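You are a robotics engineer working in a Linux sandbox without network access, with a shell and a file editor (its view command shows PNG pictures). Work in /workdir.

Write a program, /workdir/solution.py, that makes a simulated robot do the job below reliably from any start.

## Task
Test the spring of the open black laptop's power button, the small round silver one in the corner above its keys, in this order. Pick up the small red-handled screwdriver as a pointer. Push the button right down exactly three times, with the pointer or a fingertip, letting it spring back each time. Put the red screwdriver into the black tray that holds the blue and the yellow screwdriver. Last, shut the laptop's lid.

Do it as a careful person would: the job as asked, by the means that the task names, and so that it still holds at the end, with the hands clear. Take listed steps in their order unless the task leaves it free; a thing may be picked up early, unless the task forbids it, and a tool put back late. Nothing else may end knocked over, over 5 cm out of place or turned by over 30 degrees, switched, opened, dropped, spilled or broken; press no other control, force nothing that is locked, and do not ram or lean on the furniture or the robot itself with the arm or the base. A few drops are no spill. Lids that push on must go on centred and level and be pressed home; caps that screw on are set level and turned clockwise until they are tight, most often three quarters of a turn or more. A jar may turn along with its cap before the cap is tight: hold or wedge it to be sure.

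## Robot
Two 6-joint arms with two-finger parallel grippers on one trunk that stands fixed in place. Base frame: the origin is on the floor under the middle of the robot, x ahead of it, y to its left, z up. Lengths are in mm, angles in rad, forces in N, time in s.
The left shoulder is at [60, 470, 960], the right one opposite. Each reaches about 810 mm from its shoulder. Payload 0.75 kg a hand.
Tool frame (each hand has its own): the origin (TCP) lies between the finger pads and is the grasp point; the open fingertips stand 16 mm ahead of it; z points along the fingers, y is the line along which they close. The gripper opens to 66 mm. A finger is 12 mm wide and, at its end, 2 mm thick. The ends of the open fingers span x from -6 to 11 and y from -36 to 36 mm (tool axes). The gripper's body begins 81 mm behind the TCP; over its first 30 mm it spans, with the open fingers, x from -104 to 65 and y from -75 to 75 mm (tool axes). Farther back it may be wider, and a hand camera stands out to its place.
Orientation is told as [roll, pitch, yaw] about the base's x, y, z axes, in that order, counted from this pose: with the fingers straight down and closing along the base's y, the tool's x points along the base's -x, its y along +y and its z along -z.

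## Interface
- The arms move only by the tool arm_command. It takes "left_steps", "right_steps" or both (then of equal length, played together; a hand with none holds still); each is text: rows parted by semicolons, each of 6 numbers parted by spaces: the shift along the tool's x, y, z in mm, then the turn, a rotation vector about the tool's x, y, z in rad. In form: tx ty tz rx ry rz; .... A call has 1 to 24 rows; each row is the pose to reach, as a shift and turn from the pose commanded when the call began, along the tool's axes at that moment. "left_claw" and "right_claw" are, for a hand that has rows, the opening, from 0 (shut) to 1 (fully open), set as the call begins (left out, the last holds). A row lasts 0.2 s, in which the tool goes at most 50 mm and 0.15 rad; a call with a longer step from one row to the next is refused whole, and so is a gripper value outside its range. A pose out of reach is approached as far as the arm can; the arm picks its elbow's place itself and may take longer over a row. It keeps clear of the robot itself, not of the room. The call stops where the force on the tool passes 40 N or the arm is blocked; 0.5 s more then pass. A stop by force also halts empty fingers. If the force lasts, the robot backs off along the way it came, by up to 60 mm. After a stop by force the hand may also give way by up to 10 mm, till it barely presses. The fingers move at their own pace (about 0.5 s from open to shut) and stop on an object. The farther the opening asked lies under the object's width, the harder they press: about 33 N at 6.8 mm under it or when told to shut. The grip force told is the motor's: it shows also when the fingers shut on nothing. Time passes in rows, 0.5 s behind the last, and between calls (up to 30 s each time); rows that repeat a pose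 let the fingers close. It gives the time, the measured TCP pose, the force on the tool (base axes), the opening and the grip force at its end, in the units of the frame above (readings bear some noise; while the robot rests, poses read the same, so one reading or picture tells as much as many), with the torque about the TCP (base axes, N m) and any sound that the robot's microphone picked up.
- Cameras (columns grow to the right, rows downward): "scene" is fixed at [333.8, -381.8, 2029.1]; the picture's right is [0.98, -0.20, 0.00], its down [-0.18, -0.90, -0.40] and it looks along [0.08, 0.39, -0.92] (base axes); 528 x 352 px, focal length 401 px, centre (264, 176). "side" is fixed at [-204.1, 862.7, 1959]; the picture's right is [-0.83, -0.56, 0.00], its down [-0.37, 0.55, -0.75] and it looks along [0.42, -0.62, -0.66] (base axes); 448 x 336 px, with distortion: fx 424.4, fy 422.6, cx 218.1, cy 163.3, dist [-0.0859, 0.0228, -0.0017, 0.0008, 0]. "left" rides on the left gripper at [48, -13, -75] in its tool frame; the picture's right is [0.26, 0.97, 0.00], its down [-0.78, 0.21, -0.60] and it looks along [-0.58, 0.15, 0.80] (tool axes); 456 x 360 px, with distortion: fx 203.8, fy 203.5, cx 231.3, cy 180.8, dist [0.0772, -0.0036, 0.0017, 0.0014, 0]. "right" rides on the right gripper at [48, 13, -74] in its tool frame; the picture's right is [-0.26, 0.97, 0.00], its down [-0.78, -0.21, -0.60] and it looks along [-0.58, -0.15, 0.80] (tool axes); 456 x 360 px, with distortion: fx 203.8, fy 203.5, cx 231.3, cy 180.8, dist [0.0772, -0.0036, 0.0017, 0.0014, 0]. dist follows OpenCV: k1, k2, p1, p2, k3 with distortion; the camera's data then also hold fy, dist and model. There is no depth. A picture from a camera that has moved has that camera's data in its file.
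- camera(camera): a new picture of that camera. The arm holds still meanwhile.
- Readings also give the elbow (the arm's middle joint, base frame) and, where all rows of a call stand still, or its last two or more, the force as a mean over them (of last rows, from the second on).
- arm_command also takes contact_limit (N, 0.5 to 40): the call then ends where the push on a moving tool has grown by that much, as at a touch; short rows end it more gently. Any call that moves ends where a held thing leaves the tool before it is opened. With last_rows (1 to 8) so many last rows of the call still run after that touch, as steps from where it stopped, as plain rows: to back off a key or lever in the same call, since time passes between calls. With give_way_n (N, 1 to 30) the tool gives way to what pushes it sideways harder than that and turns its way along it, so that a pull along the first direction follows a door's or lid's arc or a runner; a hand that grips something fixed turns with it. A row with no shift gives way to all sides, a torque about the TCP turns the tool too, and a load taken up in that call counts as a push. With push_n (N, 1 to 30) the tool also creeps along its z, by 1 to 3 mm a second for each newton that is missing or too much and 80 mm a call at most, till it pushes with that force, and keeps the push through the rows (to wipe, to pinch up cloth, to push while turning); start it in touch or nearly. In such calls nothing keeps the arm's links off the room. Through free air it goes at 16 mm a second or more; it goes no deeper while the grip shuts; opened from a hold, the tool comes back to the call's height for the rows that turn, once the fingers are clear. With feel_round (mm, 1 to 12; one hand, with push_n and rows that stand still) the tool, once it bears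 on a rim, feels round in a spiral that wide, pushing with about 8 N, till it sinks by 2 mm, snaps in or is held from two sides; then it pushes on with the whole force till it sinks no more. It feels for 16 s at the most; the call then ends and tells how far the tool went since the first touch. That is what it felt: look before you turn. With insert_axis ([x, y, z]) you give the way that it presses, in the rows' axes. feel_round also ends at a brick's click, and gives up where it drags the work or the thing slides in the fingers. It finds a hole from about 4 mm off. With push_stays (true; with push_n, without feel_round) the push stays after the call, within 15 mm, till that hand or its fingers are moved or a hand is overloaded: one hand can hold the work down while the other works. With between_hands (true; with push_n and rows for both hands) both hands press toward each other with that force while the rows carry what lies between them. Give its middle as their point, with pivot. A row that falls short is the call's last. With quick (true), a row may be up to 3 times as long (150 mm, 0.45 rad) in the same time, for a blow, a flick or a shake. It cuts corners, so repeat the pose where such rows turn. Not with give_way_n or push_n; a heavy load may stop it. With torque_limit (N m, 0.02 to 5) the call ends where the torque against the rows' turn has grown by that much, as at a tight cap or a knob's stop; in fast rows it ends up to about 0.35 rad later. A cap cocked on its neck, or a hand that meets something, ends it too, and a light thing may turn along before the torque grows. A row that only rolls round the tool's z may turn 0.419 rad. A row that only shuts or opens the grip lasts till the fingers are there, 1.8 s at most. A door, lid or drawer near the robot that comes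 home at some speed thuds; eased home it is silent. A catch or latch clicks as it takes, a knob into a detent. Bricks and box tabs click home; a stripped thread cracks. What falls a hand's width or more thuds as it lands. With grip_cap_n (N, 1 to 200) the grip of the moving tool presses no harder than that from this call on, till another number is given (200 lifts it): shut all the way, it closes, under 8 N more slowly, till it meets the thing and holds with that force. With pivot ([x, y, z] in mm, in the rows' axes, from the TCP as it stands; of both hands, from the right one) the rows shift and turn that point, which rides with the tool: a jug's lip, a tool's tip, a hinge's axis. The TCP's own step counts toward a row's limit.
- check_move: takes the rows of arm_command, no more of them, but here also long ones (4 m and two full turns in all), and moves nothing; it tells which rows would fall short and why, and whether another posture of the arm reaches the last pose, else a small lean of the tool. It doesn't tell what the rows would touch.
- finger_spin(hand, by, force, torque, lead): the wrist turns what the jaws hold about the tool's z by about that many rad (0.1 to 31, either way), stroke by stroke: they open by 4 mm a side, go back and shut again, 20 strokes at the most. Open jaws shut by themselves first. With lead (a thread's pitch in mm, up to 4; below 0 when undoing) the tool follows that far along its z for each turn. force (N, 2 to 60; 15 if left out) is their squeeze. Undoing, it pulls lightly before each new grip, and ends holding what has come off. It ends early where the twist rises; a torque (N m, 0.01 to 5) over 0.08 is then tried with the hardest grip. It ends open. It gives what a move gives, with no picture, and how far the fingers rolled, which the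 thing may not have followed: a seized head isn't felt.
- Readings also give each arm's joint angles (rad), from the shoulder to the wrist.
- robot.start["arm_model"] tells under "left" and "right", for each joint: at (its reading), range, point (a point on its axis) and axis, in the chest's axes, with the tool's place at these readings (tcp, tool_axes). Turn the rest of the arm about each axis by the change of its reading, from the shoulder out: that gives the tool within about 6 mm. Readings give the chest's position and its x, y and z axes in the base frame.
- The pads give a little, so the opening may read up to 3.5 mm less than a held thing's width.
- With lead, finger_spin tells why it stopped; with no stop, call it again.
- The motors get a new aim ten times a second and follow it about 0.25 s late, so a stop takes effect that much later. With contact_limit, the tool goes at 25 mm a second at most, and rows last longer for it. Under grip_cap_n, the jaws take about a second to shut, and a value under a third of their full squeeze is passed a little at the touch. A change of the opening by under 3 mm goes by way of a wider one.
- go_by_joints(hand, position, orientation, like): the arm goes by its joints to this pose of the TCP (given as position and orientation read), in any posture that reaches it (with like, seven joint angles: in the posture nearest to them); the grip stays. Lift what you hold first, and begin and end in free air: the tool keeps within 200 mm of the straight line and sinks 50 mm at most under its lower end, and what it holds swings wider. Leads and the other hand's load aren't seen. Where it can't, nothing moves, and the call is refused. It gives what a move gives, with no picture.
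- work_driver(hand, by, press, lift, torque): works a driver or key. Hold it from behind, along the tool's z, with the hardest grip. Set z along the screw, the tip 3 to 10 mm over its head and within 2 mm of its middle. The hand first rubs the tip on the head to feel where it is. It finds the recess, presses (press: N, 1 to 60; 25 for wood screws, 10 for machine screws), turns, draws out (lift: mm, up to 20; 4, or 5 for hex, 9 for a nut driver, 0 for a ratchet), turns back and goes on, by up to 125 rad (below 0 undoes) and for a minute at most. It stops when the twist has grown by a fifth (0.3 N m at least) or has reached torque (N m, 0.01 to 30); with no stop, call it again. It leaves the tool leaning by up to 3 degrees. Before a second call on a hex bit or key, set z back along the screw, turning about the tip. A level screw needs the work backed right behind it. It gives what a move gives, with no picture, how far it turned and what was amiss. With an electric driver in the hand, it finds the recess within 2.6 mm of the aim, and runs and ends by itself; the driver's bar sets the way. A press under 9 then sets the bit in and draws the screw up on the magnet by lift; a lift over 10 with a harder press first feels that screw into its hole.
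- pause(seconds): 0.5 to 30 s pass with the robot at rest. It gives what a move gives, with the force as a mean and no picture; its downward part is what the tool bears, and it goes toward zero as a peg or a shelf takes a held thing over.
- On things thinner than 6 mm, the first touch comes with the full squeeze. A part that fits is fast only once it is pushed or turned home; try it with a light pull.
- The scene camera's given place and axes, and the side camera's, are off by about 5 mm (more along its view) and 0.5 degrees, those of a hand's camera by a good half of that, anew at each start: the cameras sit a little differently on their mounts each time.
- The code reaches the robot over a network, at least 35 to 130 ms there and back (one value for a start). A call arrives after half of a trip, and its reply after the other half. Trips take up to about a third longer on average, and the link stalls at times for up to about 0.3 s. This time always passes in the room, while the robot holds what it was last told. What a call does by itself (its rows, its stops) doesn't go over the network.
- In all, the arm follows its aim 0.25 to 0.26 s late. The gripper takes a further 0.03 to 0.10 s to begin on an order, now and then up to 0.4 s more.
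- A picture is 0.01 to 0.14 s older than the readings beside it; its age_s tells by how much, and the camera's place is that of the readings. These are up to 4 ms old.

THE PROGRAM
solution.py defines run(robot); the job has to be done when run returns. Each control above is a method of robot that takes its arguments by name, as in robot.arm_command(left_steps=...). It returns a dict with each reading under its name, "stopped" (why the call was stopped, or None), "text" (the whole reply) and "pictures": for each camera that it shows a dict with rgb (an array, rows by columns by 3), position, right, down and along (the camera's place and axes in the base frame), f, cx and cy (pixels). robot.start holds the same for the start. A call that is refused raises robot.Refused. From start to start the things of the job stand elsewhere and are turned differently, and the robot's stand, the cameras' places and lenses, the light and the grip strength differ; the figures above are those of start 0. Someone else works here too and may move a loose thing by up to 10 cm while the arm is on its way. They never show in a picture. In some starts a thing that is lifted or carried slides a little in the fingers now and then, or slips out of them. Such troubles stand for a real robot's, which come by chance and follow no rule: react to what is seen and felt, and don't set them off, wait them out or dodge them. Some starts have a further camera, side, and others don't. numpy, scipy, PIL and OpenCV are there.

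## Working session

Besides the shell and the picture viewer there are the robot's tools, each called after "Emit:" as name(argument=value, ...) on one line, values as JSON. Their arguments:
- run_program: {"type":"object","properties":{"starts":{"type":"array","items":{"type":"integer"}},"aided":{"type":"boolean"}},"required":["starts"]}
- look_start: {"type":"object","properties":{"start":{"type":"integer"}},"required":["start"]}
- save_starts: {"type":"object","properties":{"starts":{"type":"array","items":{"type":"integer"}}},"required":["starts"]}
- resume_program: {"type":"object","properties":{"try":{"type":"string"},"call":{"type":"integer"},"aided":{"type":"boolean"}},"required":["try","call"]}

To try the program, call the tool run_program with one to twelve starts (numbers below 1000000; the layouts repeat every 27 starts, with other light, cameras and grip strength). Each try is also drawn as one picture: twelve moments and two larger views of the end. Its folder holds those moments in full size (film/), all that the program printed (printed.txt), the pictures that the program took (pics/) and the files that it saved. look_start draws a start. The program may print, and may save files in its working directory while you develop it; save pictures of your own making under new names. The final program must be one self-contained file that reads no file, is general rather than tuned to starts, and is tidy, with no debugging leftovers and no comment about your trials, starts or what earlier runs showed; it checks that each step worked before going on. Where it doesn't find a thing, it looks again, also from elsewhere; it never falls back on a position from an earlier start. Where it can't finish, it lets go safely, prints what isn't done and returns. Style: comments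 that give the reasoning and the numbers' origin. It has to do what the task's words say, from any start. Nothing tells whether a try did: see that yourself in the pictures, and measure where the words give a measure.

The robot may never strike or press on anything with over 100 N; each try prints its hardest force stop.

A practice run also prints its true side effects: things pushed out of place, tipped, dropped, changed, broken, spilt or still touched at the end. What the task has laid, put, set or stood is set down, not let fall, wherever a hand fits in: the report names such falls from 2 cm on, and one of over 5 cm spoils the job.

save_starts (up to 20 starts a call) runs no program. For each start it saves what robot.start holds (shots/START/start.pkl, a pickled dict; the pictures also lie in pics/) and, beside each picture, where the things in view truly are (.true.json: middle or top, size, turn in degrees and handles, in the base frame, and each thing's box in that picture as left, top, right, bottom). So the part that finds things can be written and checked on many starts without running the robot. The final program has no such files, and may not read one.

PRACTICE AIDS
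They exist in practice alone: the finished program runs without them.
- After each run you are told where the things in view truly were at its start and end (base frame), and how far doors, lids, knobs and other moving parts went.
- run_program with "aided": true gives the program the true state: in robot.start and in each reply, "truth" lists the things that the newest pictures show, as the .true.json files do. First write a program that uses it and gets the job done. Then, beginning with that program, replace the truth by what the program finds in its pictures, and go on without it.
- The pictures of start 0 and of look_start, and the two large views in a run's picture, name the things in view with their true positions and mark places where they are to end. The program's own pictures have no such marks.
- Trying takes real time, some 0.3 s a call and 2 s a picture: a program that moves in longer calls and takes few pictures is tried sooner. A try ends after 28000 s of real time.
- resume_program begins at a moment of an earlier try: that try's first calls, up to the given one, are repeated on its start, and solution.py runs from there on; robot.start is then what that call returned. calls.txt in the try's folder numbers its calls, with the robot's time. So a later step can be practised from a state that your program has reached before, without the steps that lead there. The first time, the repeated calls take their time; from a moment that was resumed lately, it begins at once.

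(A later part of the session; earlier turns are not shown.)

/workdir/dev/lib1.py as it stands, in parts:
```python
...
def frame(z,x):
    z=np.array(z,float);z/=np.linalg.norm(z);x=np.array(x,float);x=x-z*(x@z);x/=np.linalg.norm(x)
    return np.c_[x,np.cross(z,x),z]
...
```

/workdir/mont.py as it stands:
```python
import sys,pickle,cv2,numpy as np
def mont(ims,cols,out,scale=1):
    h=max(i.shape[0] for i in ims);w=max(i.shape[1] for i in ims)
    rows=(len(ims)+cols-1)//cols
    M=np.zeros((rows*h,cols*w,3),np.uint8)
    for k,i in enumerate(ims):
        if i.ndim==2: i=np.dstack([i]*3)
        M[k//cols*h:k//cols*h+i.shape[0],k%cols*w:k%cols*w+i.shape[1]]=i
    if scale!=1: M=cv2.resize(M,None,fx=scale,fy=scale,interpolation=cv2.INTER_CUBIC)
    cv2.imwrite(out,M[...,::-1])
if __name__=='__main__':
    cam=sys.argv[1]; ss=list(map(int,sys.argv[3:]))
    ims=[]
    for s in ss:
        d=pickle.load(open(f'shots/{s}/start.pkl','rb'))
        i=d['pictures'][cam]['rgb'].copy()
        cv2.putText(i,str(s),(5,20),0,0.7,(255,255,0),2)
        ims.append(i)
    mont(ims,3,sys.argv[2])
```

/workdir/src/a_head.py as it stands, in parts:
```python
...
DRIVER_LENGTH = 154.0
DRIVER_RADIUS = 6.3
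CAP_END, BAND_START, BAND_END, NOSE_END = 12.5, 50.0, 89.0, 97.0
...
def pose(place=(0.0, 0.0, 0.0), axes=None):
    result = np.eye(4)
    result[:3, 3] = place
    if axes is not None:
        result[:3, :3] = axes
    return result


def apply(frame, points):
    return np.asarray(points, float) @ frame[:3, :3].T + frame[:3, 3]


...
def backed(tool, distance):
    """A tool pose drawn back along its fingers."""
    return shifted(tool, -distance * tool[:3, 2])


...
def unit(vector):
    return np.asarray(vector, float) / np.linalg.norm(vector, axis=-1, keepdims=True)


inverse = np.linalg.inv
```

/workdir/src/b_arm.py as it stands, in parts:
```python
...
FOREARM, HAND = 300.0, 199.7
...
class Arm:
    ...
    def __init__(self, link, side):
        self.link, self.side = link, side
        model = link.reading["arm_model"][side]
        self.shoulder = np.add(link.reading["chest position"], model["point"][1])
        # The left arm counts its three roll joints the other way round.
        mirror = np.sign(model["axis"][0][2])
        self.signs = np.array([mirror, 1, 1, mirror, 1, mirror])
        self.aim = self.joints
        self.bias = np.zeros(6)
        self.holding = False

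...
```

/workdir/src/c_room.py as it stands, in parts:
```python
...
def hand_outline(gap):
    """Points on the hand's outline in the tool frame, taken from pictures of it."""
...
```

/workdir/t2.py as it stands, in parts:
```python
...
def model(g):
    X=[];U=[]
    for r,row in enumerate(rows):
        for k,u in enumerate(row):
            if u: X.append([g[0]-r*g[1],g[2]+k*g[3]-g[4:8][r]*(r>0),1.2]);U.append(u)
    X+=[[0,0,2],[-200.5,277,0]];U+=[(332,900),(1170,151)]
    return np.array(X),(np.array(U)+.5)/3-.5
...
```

View /workdir/v/a.png

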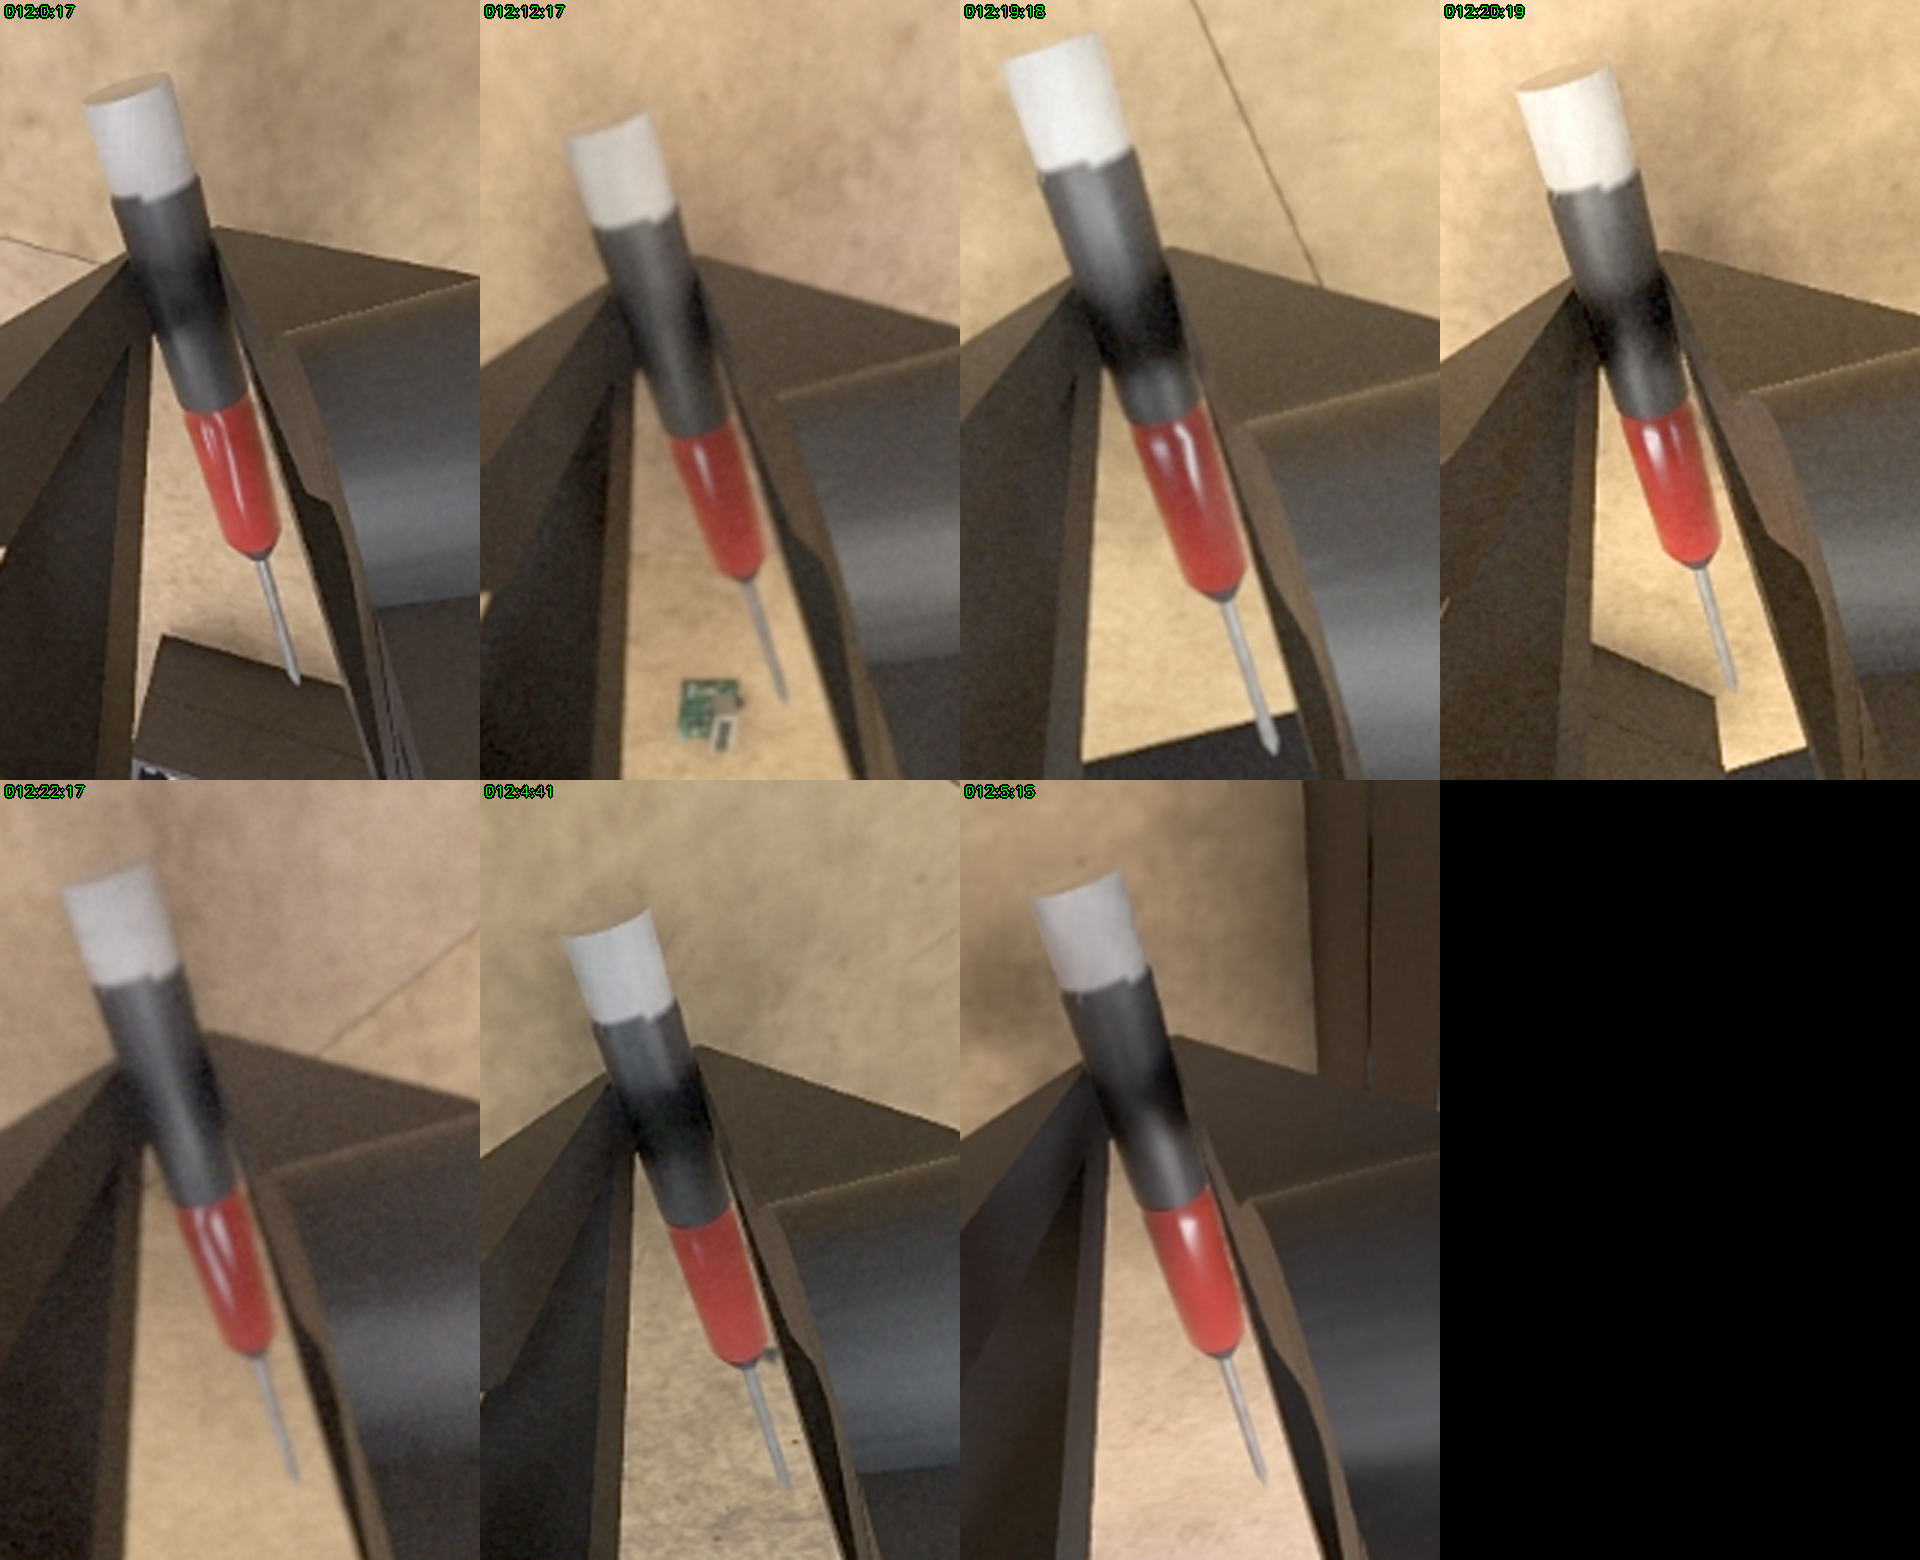

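View /workdir/v/b.png

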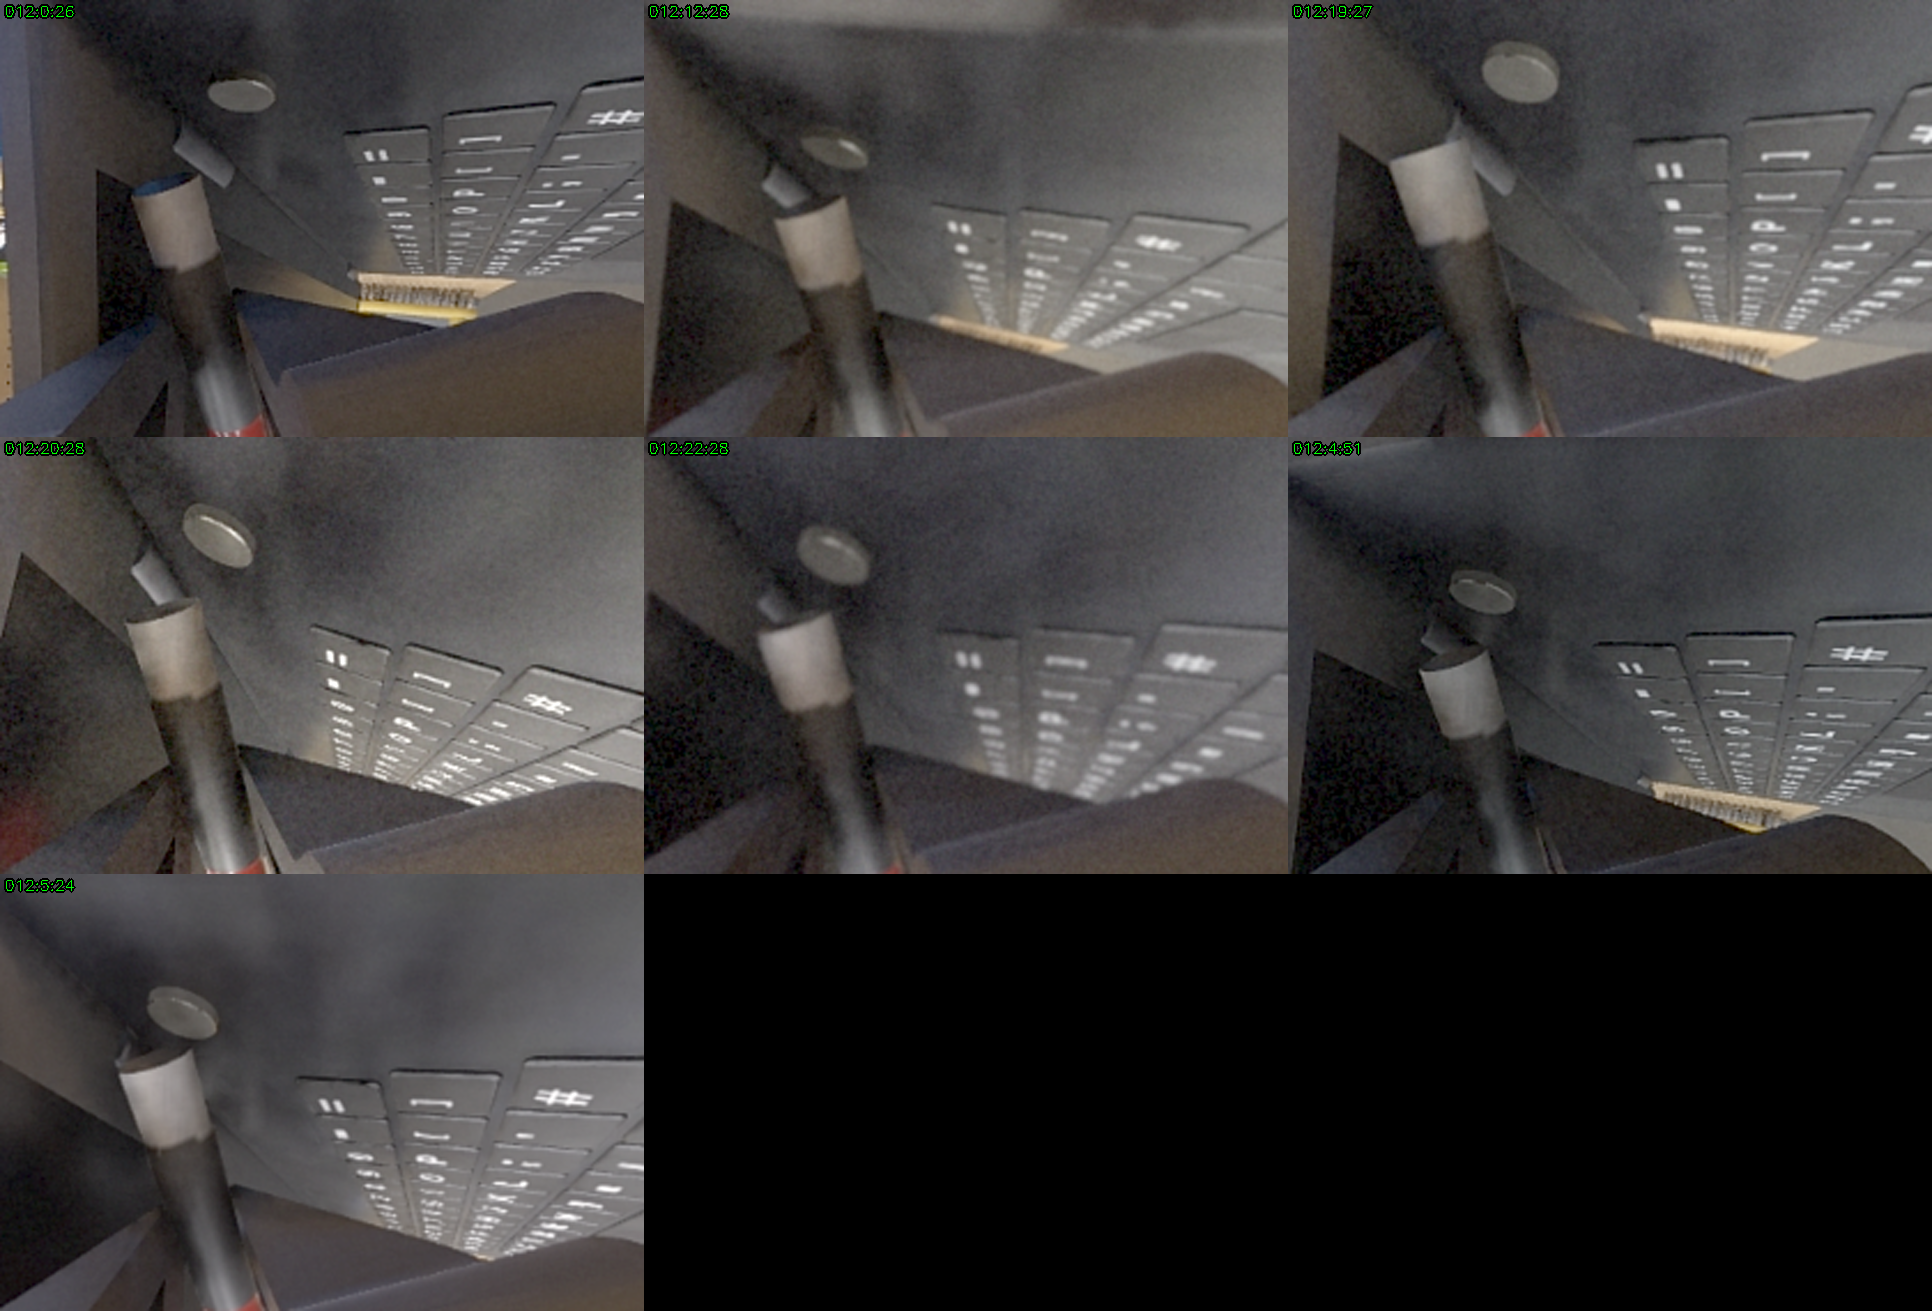

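```bash
cd /workdir && cat > src/d_view.py <<'E'

# ----------------------------------------------------------------------------
# Pictures
# ----------------------------------------------------------------------------
# Corners of a finger's two convex parts, in the tool frame with y counted from its pad.
FINGER_PARTS = (
    ((5, 1, 15), (-5, 1, 15), (5, 2, 15), (21, 6, -44), (21, 22, -44), (-27, 7, -44),
     (-27, 27, -44), (-27, 8, -66)),
    ((22, 8, -44), (23, 30, -44), (25, 25, -52), (16, 42, -56), (10, 45, -60), (-27, 27, -44),
     (-27, 8, -70), (20, 6, -70), (-27, 60, -70)))


class View:
    """A picture, its camera and the colour measures that the models are matched against."""

    def __init__(self, picture):
        axes = np.transpose([picture[key] for key in ("right", "down", "along")])
        self.frame = pose(picture["position"], axes)
        self.place = self.frame[:3, 3]
        self.focal = (picture["f"], picture.get("fy", picture["f"]))
        self.centre = (picture["cx"], picture["cy"])
        self.dist = [float(k) for k in picture.get("dist", np.zeros(5))]
        # In logarithms the light's strength drops out of differences; 12 grey levels are
        # added to keep the grain of dark parts down.
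        r, g, b = np.moveaxis(np.log(np.asarray(picture["rgb"], np.float32) + 12), 2, 0)
        # "red" is weighted so that the wooden bench reads about 0 under any colour cast.
        # Silver stands out from both wood and black in the blue channel: "pale".
        self.measures = {"light": (r + g + b) / 3, "red": r - g - 0.7 * np.maximum(g - b, 0),
                         "pale": b, "blue": b - r, "yellow": g - b}
        self.hidden = np.zeros(r.shape, np.uint8)
        self.blurred = {}

    def pixels(self, poses, points):
        """Columns and rows (poses x points) of a model's points; -99 outside the lens' field."""
        to_camera = (inverse(self.frame) @ poses).astype(np.float32)
        points = np.column_stack([points, np.ones(len(points))]).astype(np.float32).T
        depth = np.maximum(to_camera[:, 2] @ points, 1e-3)
        x, y = to_camera[:, 0] @ points / depth, to_camera[:, 1] @ points / depth
        square = np.minimum(x * x + y * y, 9)
        k1, k2, p1, p2, k3 = self.dist
        gain = 1 + square * (k1 + square * (k2 + square * k3)) + 2 * (p1 * y + p2 * x)
        column = self.focal[0] * (x * gain + p2 * square) + self.centre[0]
        row = self.focal[1] * (y * gain + p1 * square) + self.centre[1]
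        column[square >= 9] = -99
        return column, row

    def sample(self, measure, blur, poses, points):
        """A measure at a model's points (poses x points); NaN where the picture lacks them."""
        if (measure, blur) not in self.blurred:
            image = cv2.GaussianBlur(self.measures[measure], (0, 0), blur)
            self.blurred[measure, blur] = np.where(self.hidden, np.float32(np.nan), image)
        return cv2.remap(self.blurred[measure, blur], *self.pixels(poses, points), cv2.INTER_LINEAR,
                         borderMode=cv2.BORDER_CONSTANT, borderValue=np.nan)

    def hide(self, frame, points, margin=3):
        """Leave out what lies within the outline of these points."""
        corners = np.vstack(self.pixels(frame[None], points)).T
        corners = corners[corners[:, 0] != -99].round().astype(np.int32)
        if len(corners) > 2:
            hull = cv2.convexHull(corners)
            cv2.fillConvexPoly(self.hidden, hull, 1)
            cv2.polylines(self.hidden, [hull], True, 1, 2 * margin)
            self.blurred.clear()

    def hide_fingers(self, tool, gap):
        for side, part in itertools.product((-1, 1), FINGER_PARTS):
            self.hide(tool, np.add(part, (0, gap / 2, 0)) * (1, side, 1))

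    def hide_driver(self, driver):
        for first, last, radius in ((0, NOSE_END, DRIVER_RADIUS), (NOSE_END, DRIVER_LENGTH, 2)):
            self.hide(driver, [(x, radius * np.cos(a), radius * np.sin(a))
                               for x in (first, last) for a in np.arange(12) * np.pi / 6])

    def hide_arm(self, arm):
        tool = arm.tool
        joints = [arm.shoulder, np.array(arm.link.reading[arm.side + "_elbow"]),
                  backed(tool, HAND)[:3, 3], backed(tool, 60)[:3, 3]]
        cube = 40 * np.array(list(itertools.product((-1, 1), repeat=3)))
        for a, b in zip(joints, joints[1:]):
            self.hide(pose(), np.vstack([a + cube, b + cube]), 1)
        self.hide(tool, hand_outline(arm.gap), 1)


class Cues:
    """What a thing should look like from one place: pairs of points that differ in a measure.

    `grain` is the coarseness in pixels: a coarse model is found from farther off, a fine
    one is more exact.
    """

    def __init__(self, view, model, frame, grain):
        self.view, self.blur, self.pairs = view, 0.7 * grain, []
        self.eye = apply(inverse(frame), view.place)
        self.step = grain / view.focal[0]
        model(self)

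    def add(self, weight, measure, contrast, high, low):
        """The measure is higher at `high` than at `low`; by `contrast`, it counts half."""
        self.pairs.append((weight, measure, contrast, high, low))

    def edge(self, weight, measure, contrast, points, along, rising):
        """An edge through points, running `along`; the measure is higher on the `rising` side."""
        rays = points - self.eye
        across = unit(np.cross(along, rays))
        across *= np.sign(np.sum(across * rising, axis=1, keepdims=True))
        across *= self.step * np.linalg.norm(rays, axis=1, keepdims=True)
        self.add(weight, measure, contrast, points + across, points - across)

    def parts(self, poses):
        """Each cue's agreement (-1 to 1) for each pose; what isn't seen counts 0."""
        result = []
        for _, measure, contrast, high, low in self.pairs:
            values = self.view.sample(measure, self.blur, poses, np.vstack([high, low]))
            rise = np.nan_to_num(values[:, :len(high)] - values[:, len(high):])
            result.append(np.mean(rise / (np.abs(rise) + contrast), axis=1))
        return np.array(result)

    def score(self, poses):
        weights = np.array([pair[0] for pair in self.pairs])
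        batches = [self.parts(poses[first:first + 2000]) for first in range(0, len(poses), 2000)]
        return weights @ np.hstack(batches) / weights.sum()


def refine(view, model, guess, spread, grains=(4, 2, 1), pivot=(0, 0, 0)):
    """The pose near a guess at which a model fits the picture best, and its score.

    `spread` is the guess' uncertainty along and about its own axes (mm, degrees). The search
    is a differential evolution, which gets over the false fits of repeating patterns.
    """
    random = np.random.default_rng(0)
    scale = np.array(spread) * np.repeat((1, np.pi / 180), 3)

    def poses(steps):
        moves = np.tile(np.eye(4), (len(steps), 1, 1))
        moves[:, :3, :3] = Rotation.from_rotvec(steps[:, 3:] * scale[3:]).as_matrix()
        moves[:, :3, 3] = steps[:, :3] * scale[:3] + pivot - moves[:, :3, :3] @ pivot
        return guess @ moves

    def merit(steps):
        return cues.score(poses(steps)) - 0.004 * np.sum(steps**2, axis=1)

    size, best = 80, guess
    steps = 1.2 * random.normal(size=(4000, 6))
    for grain in grains:
        cues = Cues(view, model, best, grain)
        merits = merit(steps)
        order = np.argsort(-merits)[:size]
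        steps, merits = steps[order], merits[order]
        for _ in range(40):
            leaders = np.argsort(-merits)[random.integers(size // 5, size=size)]
            a, b = random.integers(size, size=(2, size))
            trials = steps + random.uniform(0.4, 1, (size, 1)) * (steps[leaders] - steps + steps[a] - steps[b])
            gained = merit(trials)
            better = gained > merits
            steps[better], merits[better] = trials[better], gained[better]
        best = poses(steps[[merits.argmax()]])[0]
        # A scatter round the survivors lets the next, finer model move on.
        steps = np.vstack([steps, np.repeat(steps, 10, axis=0) + 0.15 * random.normal(size=(10 * size, 6))])
        steps = steps[np.r_[merits.argmax(), size:len(steps)]]
    return best, cues.score(best[None])[0]
E
cat > src/d2_models.py <<'E'


# ----------------------------------------------------------------------------
# What the things look like
# ----------------------------------------------------------------------------
X_AXIS, Y_AXIS = np.eye(3)[:2]


def driver_model(cues, on_bench=True):
    facing = unit(cues.eye * (0, 1, 1))
    side = np.cross(X_AXIS, facing)

    def flanks(first, last, radius):
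        outward = np.repeat([side, -side], 8, axis=0)
        stations = np.tile(np.linspace(first, last, 8), 2)
        return np.outer(stations, X_AXIS) + radius * outward, outward

    def ring(station, radius):
        angles = np.linspace(-0.9, 0.9, 7)
        outward = np.outer(np.cos(angles), facing) + np.outer(np.sin(angles), side)
        return station * X_AXIS + radius * outward, np.cross(X_AXIS, outward)

    points, outward = flanks(BAND_START + 3, BAND_END - 5, R_RED)
    cues.edge(3, "red", 0.2, points, X_AXIS, -outward)
    cues.edge(1, "red", 0.2, *ring(BAND_START, R_RED), X_AXIS)
    cues.edge(1, "red", 0.2, *ring(BAND_END, R_END), -X_AXIS)
    cues.edge(1, "light", 0.3, *ring(CAP_END, R_CAP), -X_AXIS)
    points, outward = flanks(1, CAP_END - 1, R_CAP)
    cues.edge(1 if on_bench else 2, "pale", 0.2, points, X_AXIS, -outward)
    cues.edge(1, "pale", 0.2, *ring(0, R_CAP), X_AXIS)
    if on_bench:
        points, outward = flanks(CAP_END + 3, BAND_START - 3, R_BLACK)
        cues.edge(2, "light", 0.3, points, X_AXIS, outward)

R_RED, R_END, R_CAP, R_BLACK = 6.2, 5.6, 6.0, 6.0


def held_model(cues):
    driver_model(cues, on_bench=False)
E
cat > vl.py <<'E'
import glob,pickle,sys,time
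def src(*names): return ''.join(open(f'/workdir/src/{f}.py').read() for f in names)
exec(src('a_head','b_arm','c_room','d_view','d2_models'))
def note(*a): pass
from mont import mont
np.set_printoptions(precision=2,suppress=True,linewidth=200)
def load(run): return pickle.load(open(glob.glob(f'/workdir/runs/{run}/log.pkl')[0],'rb'))
def items(pattern,tags):
    for f in sorted(glob.glob(f'/workdir/runs/{pattern}/log.pkl')):
        L=pickle.load(open(f,'rb'));name=f.split('/')[-2].replace('_start',':')
        for k,(n,kw,o) in enumerate(L):
            for t,d in o.get('kept',[]):
                if t in tags: yield f'{name}:{k}',t,d,list(o['pictures'].values())[0],o
def bright(p,g=.65): return np.ascontiguousarray((255*(p['rgb']/255.)**g).astype(np.uint8))
def label(i,t): cv2.putText(i,t,(4,16),0,.5,(0,0,0),3);cv2.putText(i,t,(4,16),0,.5,(0,255,0),1);return i
def overlay(p,v,model,frame,sc=2,box=None,g=.65,grain=1,mid=True,im=None):
    if im is None:
        im=bright(p,g); im[v.hidden>0]//=2
        im=cv2.resize(im,None,fx=sc,fy=sc,interpolation=cv2.INTER_CUBIC)
    c=Cues(v,model,frame,grain)
    for w,m,k,hi,lo in c.pairs:
        near=np.linalg.norm(hi-lo,axis=1).mean()<2.2*c.step*np.linalg.norm(hi-c.eye,axis=1).mean() and mid
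        for pts,col in ([((hi+lo)/2,(0,255,0))] if near else [(hi,(255,0,255)),(lo,(0,200,255))]):
            u,w_=v.pixels(frame[None],pts)
            for a,b in zip(u[0],w_[0]):
                if a!=-99: cv2.circle(im,(int(((a+.5)*sc-.5)*8),int(((b+.5)*sc-.5)*8)),8,col,-1,cv2.LINE_AA,3)
    if box is not None: im=np.ascontiguousarray(im[int(box[1]*sc):int(box[3]*sc),int(box[0]*sc):int(box[2]*sc)])
    return im
def dpose(a,b):
    d=inverse(a)@b; return np.r_[d[:3,3],np.degrees(Rotation.from_matrix(d[:3,:3]).as_rotvec())]
E
cat > t1.py <<'E'
from vl import *
ims=[]
for name,t,d,p,o in items('012*',['held','laptop','tray']):
    v=View(p);t0=time.time();g=d['tool']@d['held']
    f,s=refine(v,held_model,g,(6,2,3,0.01,5,2),pivot=(35,0,0))
    h=inverse(d['tool'])@f
    print(name,t,'%.2f'%s,'cap',h[:3,3],'axis',h[:3,0],Cues(v,held_model,f,1).parts(f[None])[:,0],'%.2fs'%(time.time()-t0))
    if t=='held' or (t=='laptop' and len(ims)%2): ims.append(label(overlay(p,v,held_model,f,3,(190,50,300,290)),name))
mont(ims,6,'v/a.png')
E
python t1.py
```

```text
012:0:17 held 0.61 cap [33.15  1.14 16.75] axis [-1.    0.   -0.03] [0.65 0.63 0.73 0.59 0.48 0.65] 0.17s
012:0:20 laptop 0.61 cap [36.61  2.81 10.51] axis [-1.   -0.02  0.02] [0.56 0.62 0.42 0.49 0.79 0.7 ] 0.17s
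012:0:22 laptop 0.64 cap [36.88  2.98 10.  ] axis [-1.   -0.02  0.02] [0.62 0.64 0.42 0.51 0.81 0.73] 0.17s
012:0:24 laptop 0.66 cap [36.89  2.82  9.95] axis [-1.   -0.02  0.02] [0.65 0.63 0.5  0.49 0.81 0.73] 0.17s
012:0:26 laptop 0.65 cap [35.    2.41 14.  ] axis [-1.   -0.01 -0.01] [0.65 0.64 0.5  0.61 0.75 0.6 ] 0.15s
012:0:76 tray 0.62 cap [34.59  0.81 16.76] axis [-1.    0.01 -0.02] [0.67 0.62 0.71 0.56 0.45 0.78] 0.10s
012:0:78 tray 0.66 cap [35.13  1.5  15.3 ] axis [-1.    0.01 -0.01] [0.66 0.67 0.73 0.59 0.67 0.64] 0.10s
012:0:80 tray 0.67 cap [34.63  1.14 11.78] axis [-0.99  0.    0.1 ] [0.66 0.66 0.74 0.61 0.7  0.64] 0.10s
012:12:17 held 0.57 cap [32.   -0.31 12.11] axis [-1.    0.01 -0.01] [0.55 0.57 0.7  0.59 0.54 0.58] 0.18s
012:12:22 laptop 0.60 cap [34.22  2.13  5.16] axis [-1.   -0.01  0.02] [0.56 0.52 0.52 0.5  0.74 0.7 ] 0.18s
012:12:24 laptop 0.60 cap [34.46  2.34  4.91] axis [-1.   -0.02  0.02] [0.58 0.52 0.52 0.53 0.74 0.63] 0.18s
012:12:26 laptop 0.58 cap [32.59  2.04  8.88] axis [-1.   -0.01  0.  ] [0.48 0.53 0.58 0.57 0.74 0.6 ] 0.18s
012:12:28 laptop 0.59 cap [31.97  1.69  9.45] axis [-1.  0. -0.] [0.5  0.55 0.58 0.58 0.64 0.81] 0.18s
012:12:56 tray 0.60 cap [31.86  0.86 12.3 ] axis [-1.    0.01 -0.02] [0.6  0.61 0.69 0.58 0.53 0.66] 0.18s
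012:12:58 tray 0.62 cap [31.87  0.74 12.55] axis [-1.    0.01 -0.02] [0.62 0.61 0.62 0.59 0.58 0.71] 0.18s
012:12:60 tray 0.66 cap [32.57  1.32 11.05] axis [-1.    0.   -0.01] [0.66 0.61 0.71 0.59 0.68 0.73] 0.18s
012:19:18 held 0.61 cap [40.48  0.04  8.43] axis [-1.    0.02 -0.09] [0.6  0.59 0.74 0.56 0.58 0.63] 0.18s
012:19:21 laptop 0.62 cap [42.34 -0.04  5.24] axis [-1.   -0.01 -0.08] [0.53 0.55 0.49 0.55 0.79 0.81] 0.18s
012:19:23 laptop 0.65 cap [42.1   0.35  5.56] axis [-1.   -0.01 -0.09] [0.6  0.57 0.45 0.56 0.81 0.84] 0.18s
012:19:25 laptop 0.67 cap [42.4   0.2   5.96] axis [-1.   -0.01 -0.09] [0.62 0.59 0.53 0.58 0.81 0.86] 0.18s
012:19:27 laptop 0.63 cap [42.06  0.1   6.12] axis [-1.   -0.01 -0.09] [0.6  0.59 0.55 0.6  0.65 0.78] 0.19s
012:19:74 tray 0.62 cap [40.58 -1.45  6.61] axis [-1.    0.01 -0.02] [0.55 0.59 0.71 0.57 0.7  0.72] 0.19s
012:19:76 tray 0.65 cap [40.8  -1.45  6.86] axis [-1.    0.01 -0.03] [0.61 0.61 0.7  0.58 0.68 0.77] 0.19s
012:19:78 tray 0.67 cap [40.37 -1.43  6.99] axis [-1.    0.01 -0.03] [0.64 0.63 0.72 0.59 0.67 0.79] 0.19s
012:20:19 held 0.65 cap [37.58  1.48  9.8 ] axis [-1.   -0.02  0.  ] [0.65 0.63 0.75 0.57 0.62 0.68] 0.19s
012:20:22 laptop 0.64 cap [39.6   1.82  5.98] axis [-1.   -0.03  0.04] [0.61 0.6  0.61 0.47 0.76 0.74] 0.19s
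012:20:24 laptop 0.63 cap [39.66  1.88  6.08] axis [-1.   -0.03  0.03] [0.59 0.59 0.58 0.5  0.77 0.7 ] 0.19s
012:20:26 laptop 0.61 cap [38.21  1.51  8.82] axis [-1.   -0.03  0.01] [0.53 0.52 0.58 0.56 0.78 0.67] 0.19s
012:20:28 laptop 0.58 cap [37.84  0.91 10.29] axis [-1. -0.  0.] [0.54 0.56 0.6  0.57 0.55 0.78] 0.19s
012:20:60 tray 0.64 cap [35.25  1.11 10.45] axis [-1. -0. -0.] [0.59 0.66 0.7  0.56 0.65 0.74] 0.09s
012:20:62 tray 0.69 cap [35.61  0.94 10.22] axis [-1.    0.   -0.01] [0.67 0.66 0.69 0.57 0.73 0.79] 0.09s
012:20:64 tray 0.69 cap [35.41  0.71 10.75] axis [-1.    0.   -0.01] [0.68 0.66 0.73 0.57 0.72 0.8 ] 0.09s
012:22:17 held 0.57 cap [36.07 -1.43 10.73] axis [-1.    0.   -0.02] [0.57 0.53 0.69 0.54 0.56 0.54] 0.09s
012:22:22 laptop 0.62 cap [38.2   0.29  4.16] axis [-1.   -0.02  0.03] [0.58 0.53 0.53 0.54 0.75 0.74] 0.09s
012:22:24 laptop 0.60 cap [37.97  0.39  4.43] axis [-1.   -0.02  0.02] [0.54 0.5  0.52 0.55 0.76 0.7 ] 0.09s
012:22:26 laptop 0.59 cap [36.01 -0.23  8.23] axis [-1.  0.  0.] [0.49 0.54 0.57 0.57 0.75 0.68] 0.09s
012:22:28 laptop 0.60 cap [35.88 -0.22  8.39] axis [-1.  0.  0.] [0.48 0.53 0.56 0.58 0.74 0.8 ] 0.09s
012:22:48 tray 0.59 cap [35.44 -0.39  9.88] axis [-1.    0.01 -0.01] [0.56 0.57 0.69 0.54 0.53 0.74] 0.09s
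012:22:50 tray 0.62 cap [35.6  -0.34 10.3 ] axis [-1.    0.   -0.02] [0.6  0.58 0.61 0.56 0.61 0.75] 0.09s
012:22:52 tray 0.63 cap [35.58 -0.35 10.67] axis [-1.    0.01 -0.02] [0.64 0.6  0.71 0.56 0.58 0.75] 0.09s
012:4:41 held 0.66 cap [29.18  0.07 11.81] axis [-1.    0.01 -0.02] [0.66 0.64 0.72 0.58 0.64 0.7 ] 0.09s
012:4:45 laptop 0.61 cap [32.12 -0.25  7.3 ] axis [-1.   -0.01  0.01] [0.61 0.59 0.53 0.51 0.78 0.51] 0.09s
012:4:47 laptop 0.61 cap [33.07 -0.1   6.01] axis [-1.   -0.01  0.02] [0.62 0.58 0.55 0.5  0.74 0.55] 0.09s
012:4:49 laptop 0.62 cap [30.05 -0.98 11.33] axis [-1.    0.01 -0.02] [0.54 0.65 0.56 0.55 0.75 0.69] 0.09s
012:4:51 laptop 0.63 cap [30.31 -0.78 10.64] axis [-1.   -0.01 -0.01] [0.54 0.58 0.58 0.57 0.75 0.8 ] 0.09s
012:4:74 tray 0.60 cap [29.14 -0.    8.83] axis [-1.    0.01  0.06] [0.57 0.65 0.71 0.55 0.54 0.72] 0.09s
012:4:76 tray 0.66 cap [28.66  0.31  9.62] axis [-1.   -0.    0.08] [0.63 0.66 0.7  0.61 0.67 0.74] 0.09s
012:4:78 tray 0.69 cap [28.51  0.24  9.64] axis [-1.    0.    0.08] [0.66 0.66 0.74 0.61 0.72 0.76] 0.09s
012:5:15 held 0.64 cap [34.64 -0.89 12.2 ] axis [-1.    0.02 -0.03] [0.65 0.64 0.72 0.61 0.59 0.66] 0.09s
012:5:18 laptop 0.64 cap [37.98  1.22  5.08] axis [-1.   -0.01  0.04] [0.62 0.57 0.53 0.47 0.8  0.75] 0.09s
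012:5:20 laptop 0.64 cap [38.1   1.49  4.89] axis [-1.   -0.01  0.04] [0.59 0.55 0.54 0.53 0.8  0.69] 0.09s
012:5:22 laptop 0.63 cap [35.66  0.9  10.22] axis [-1.    0.01  0.01] [0.54 0.6  0.54 0.57 0.8  0.7 ] 0.09s
012:5:24 laptop 0.62 cap [35.94  1.01  9.73] axis [-1.   -0.01  0.01] [0.51 0.54 0.57 0.6  0.74 0.84] 0.09s
012:5:46 tray 0.58 cap [36.1  -0.57 12.9 ] axis [-1.    0.01  0.02] [0.55 0.63 0.67 0.63 0.45 0.74] 0.09s
012:5:48 tray 0.65 cap [36.25 -0.72  9.75] axis [-1.    0.    0.08] [0.61 0.64 0.69 0.62 0.63 0.76] 0.09s
012:5:50 tray 0.67 cap [36.87 -0.68  9.15] axis [-1.    0.02  0.1 ] [0.62 0.65 0.69 0.61 0.72 0.78] 0.09s
```

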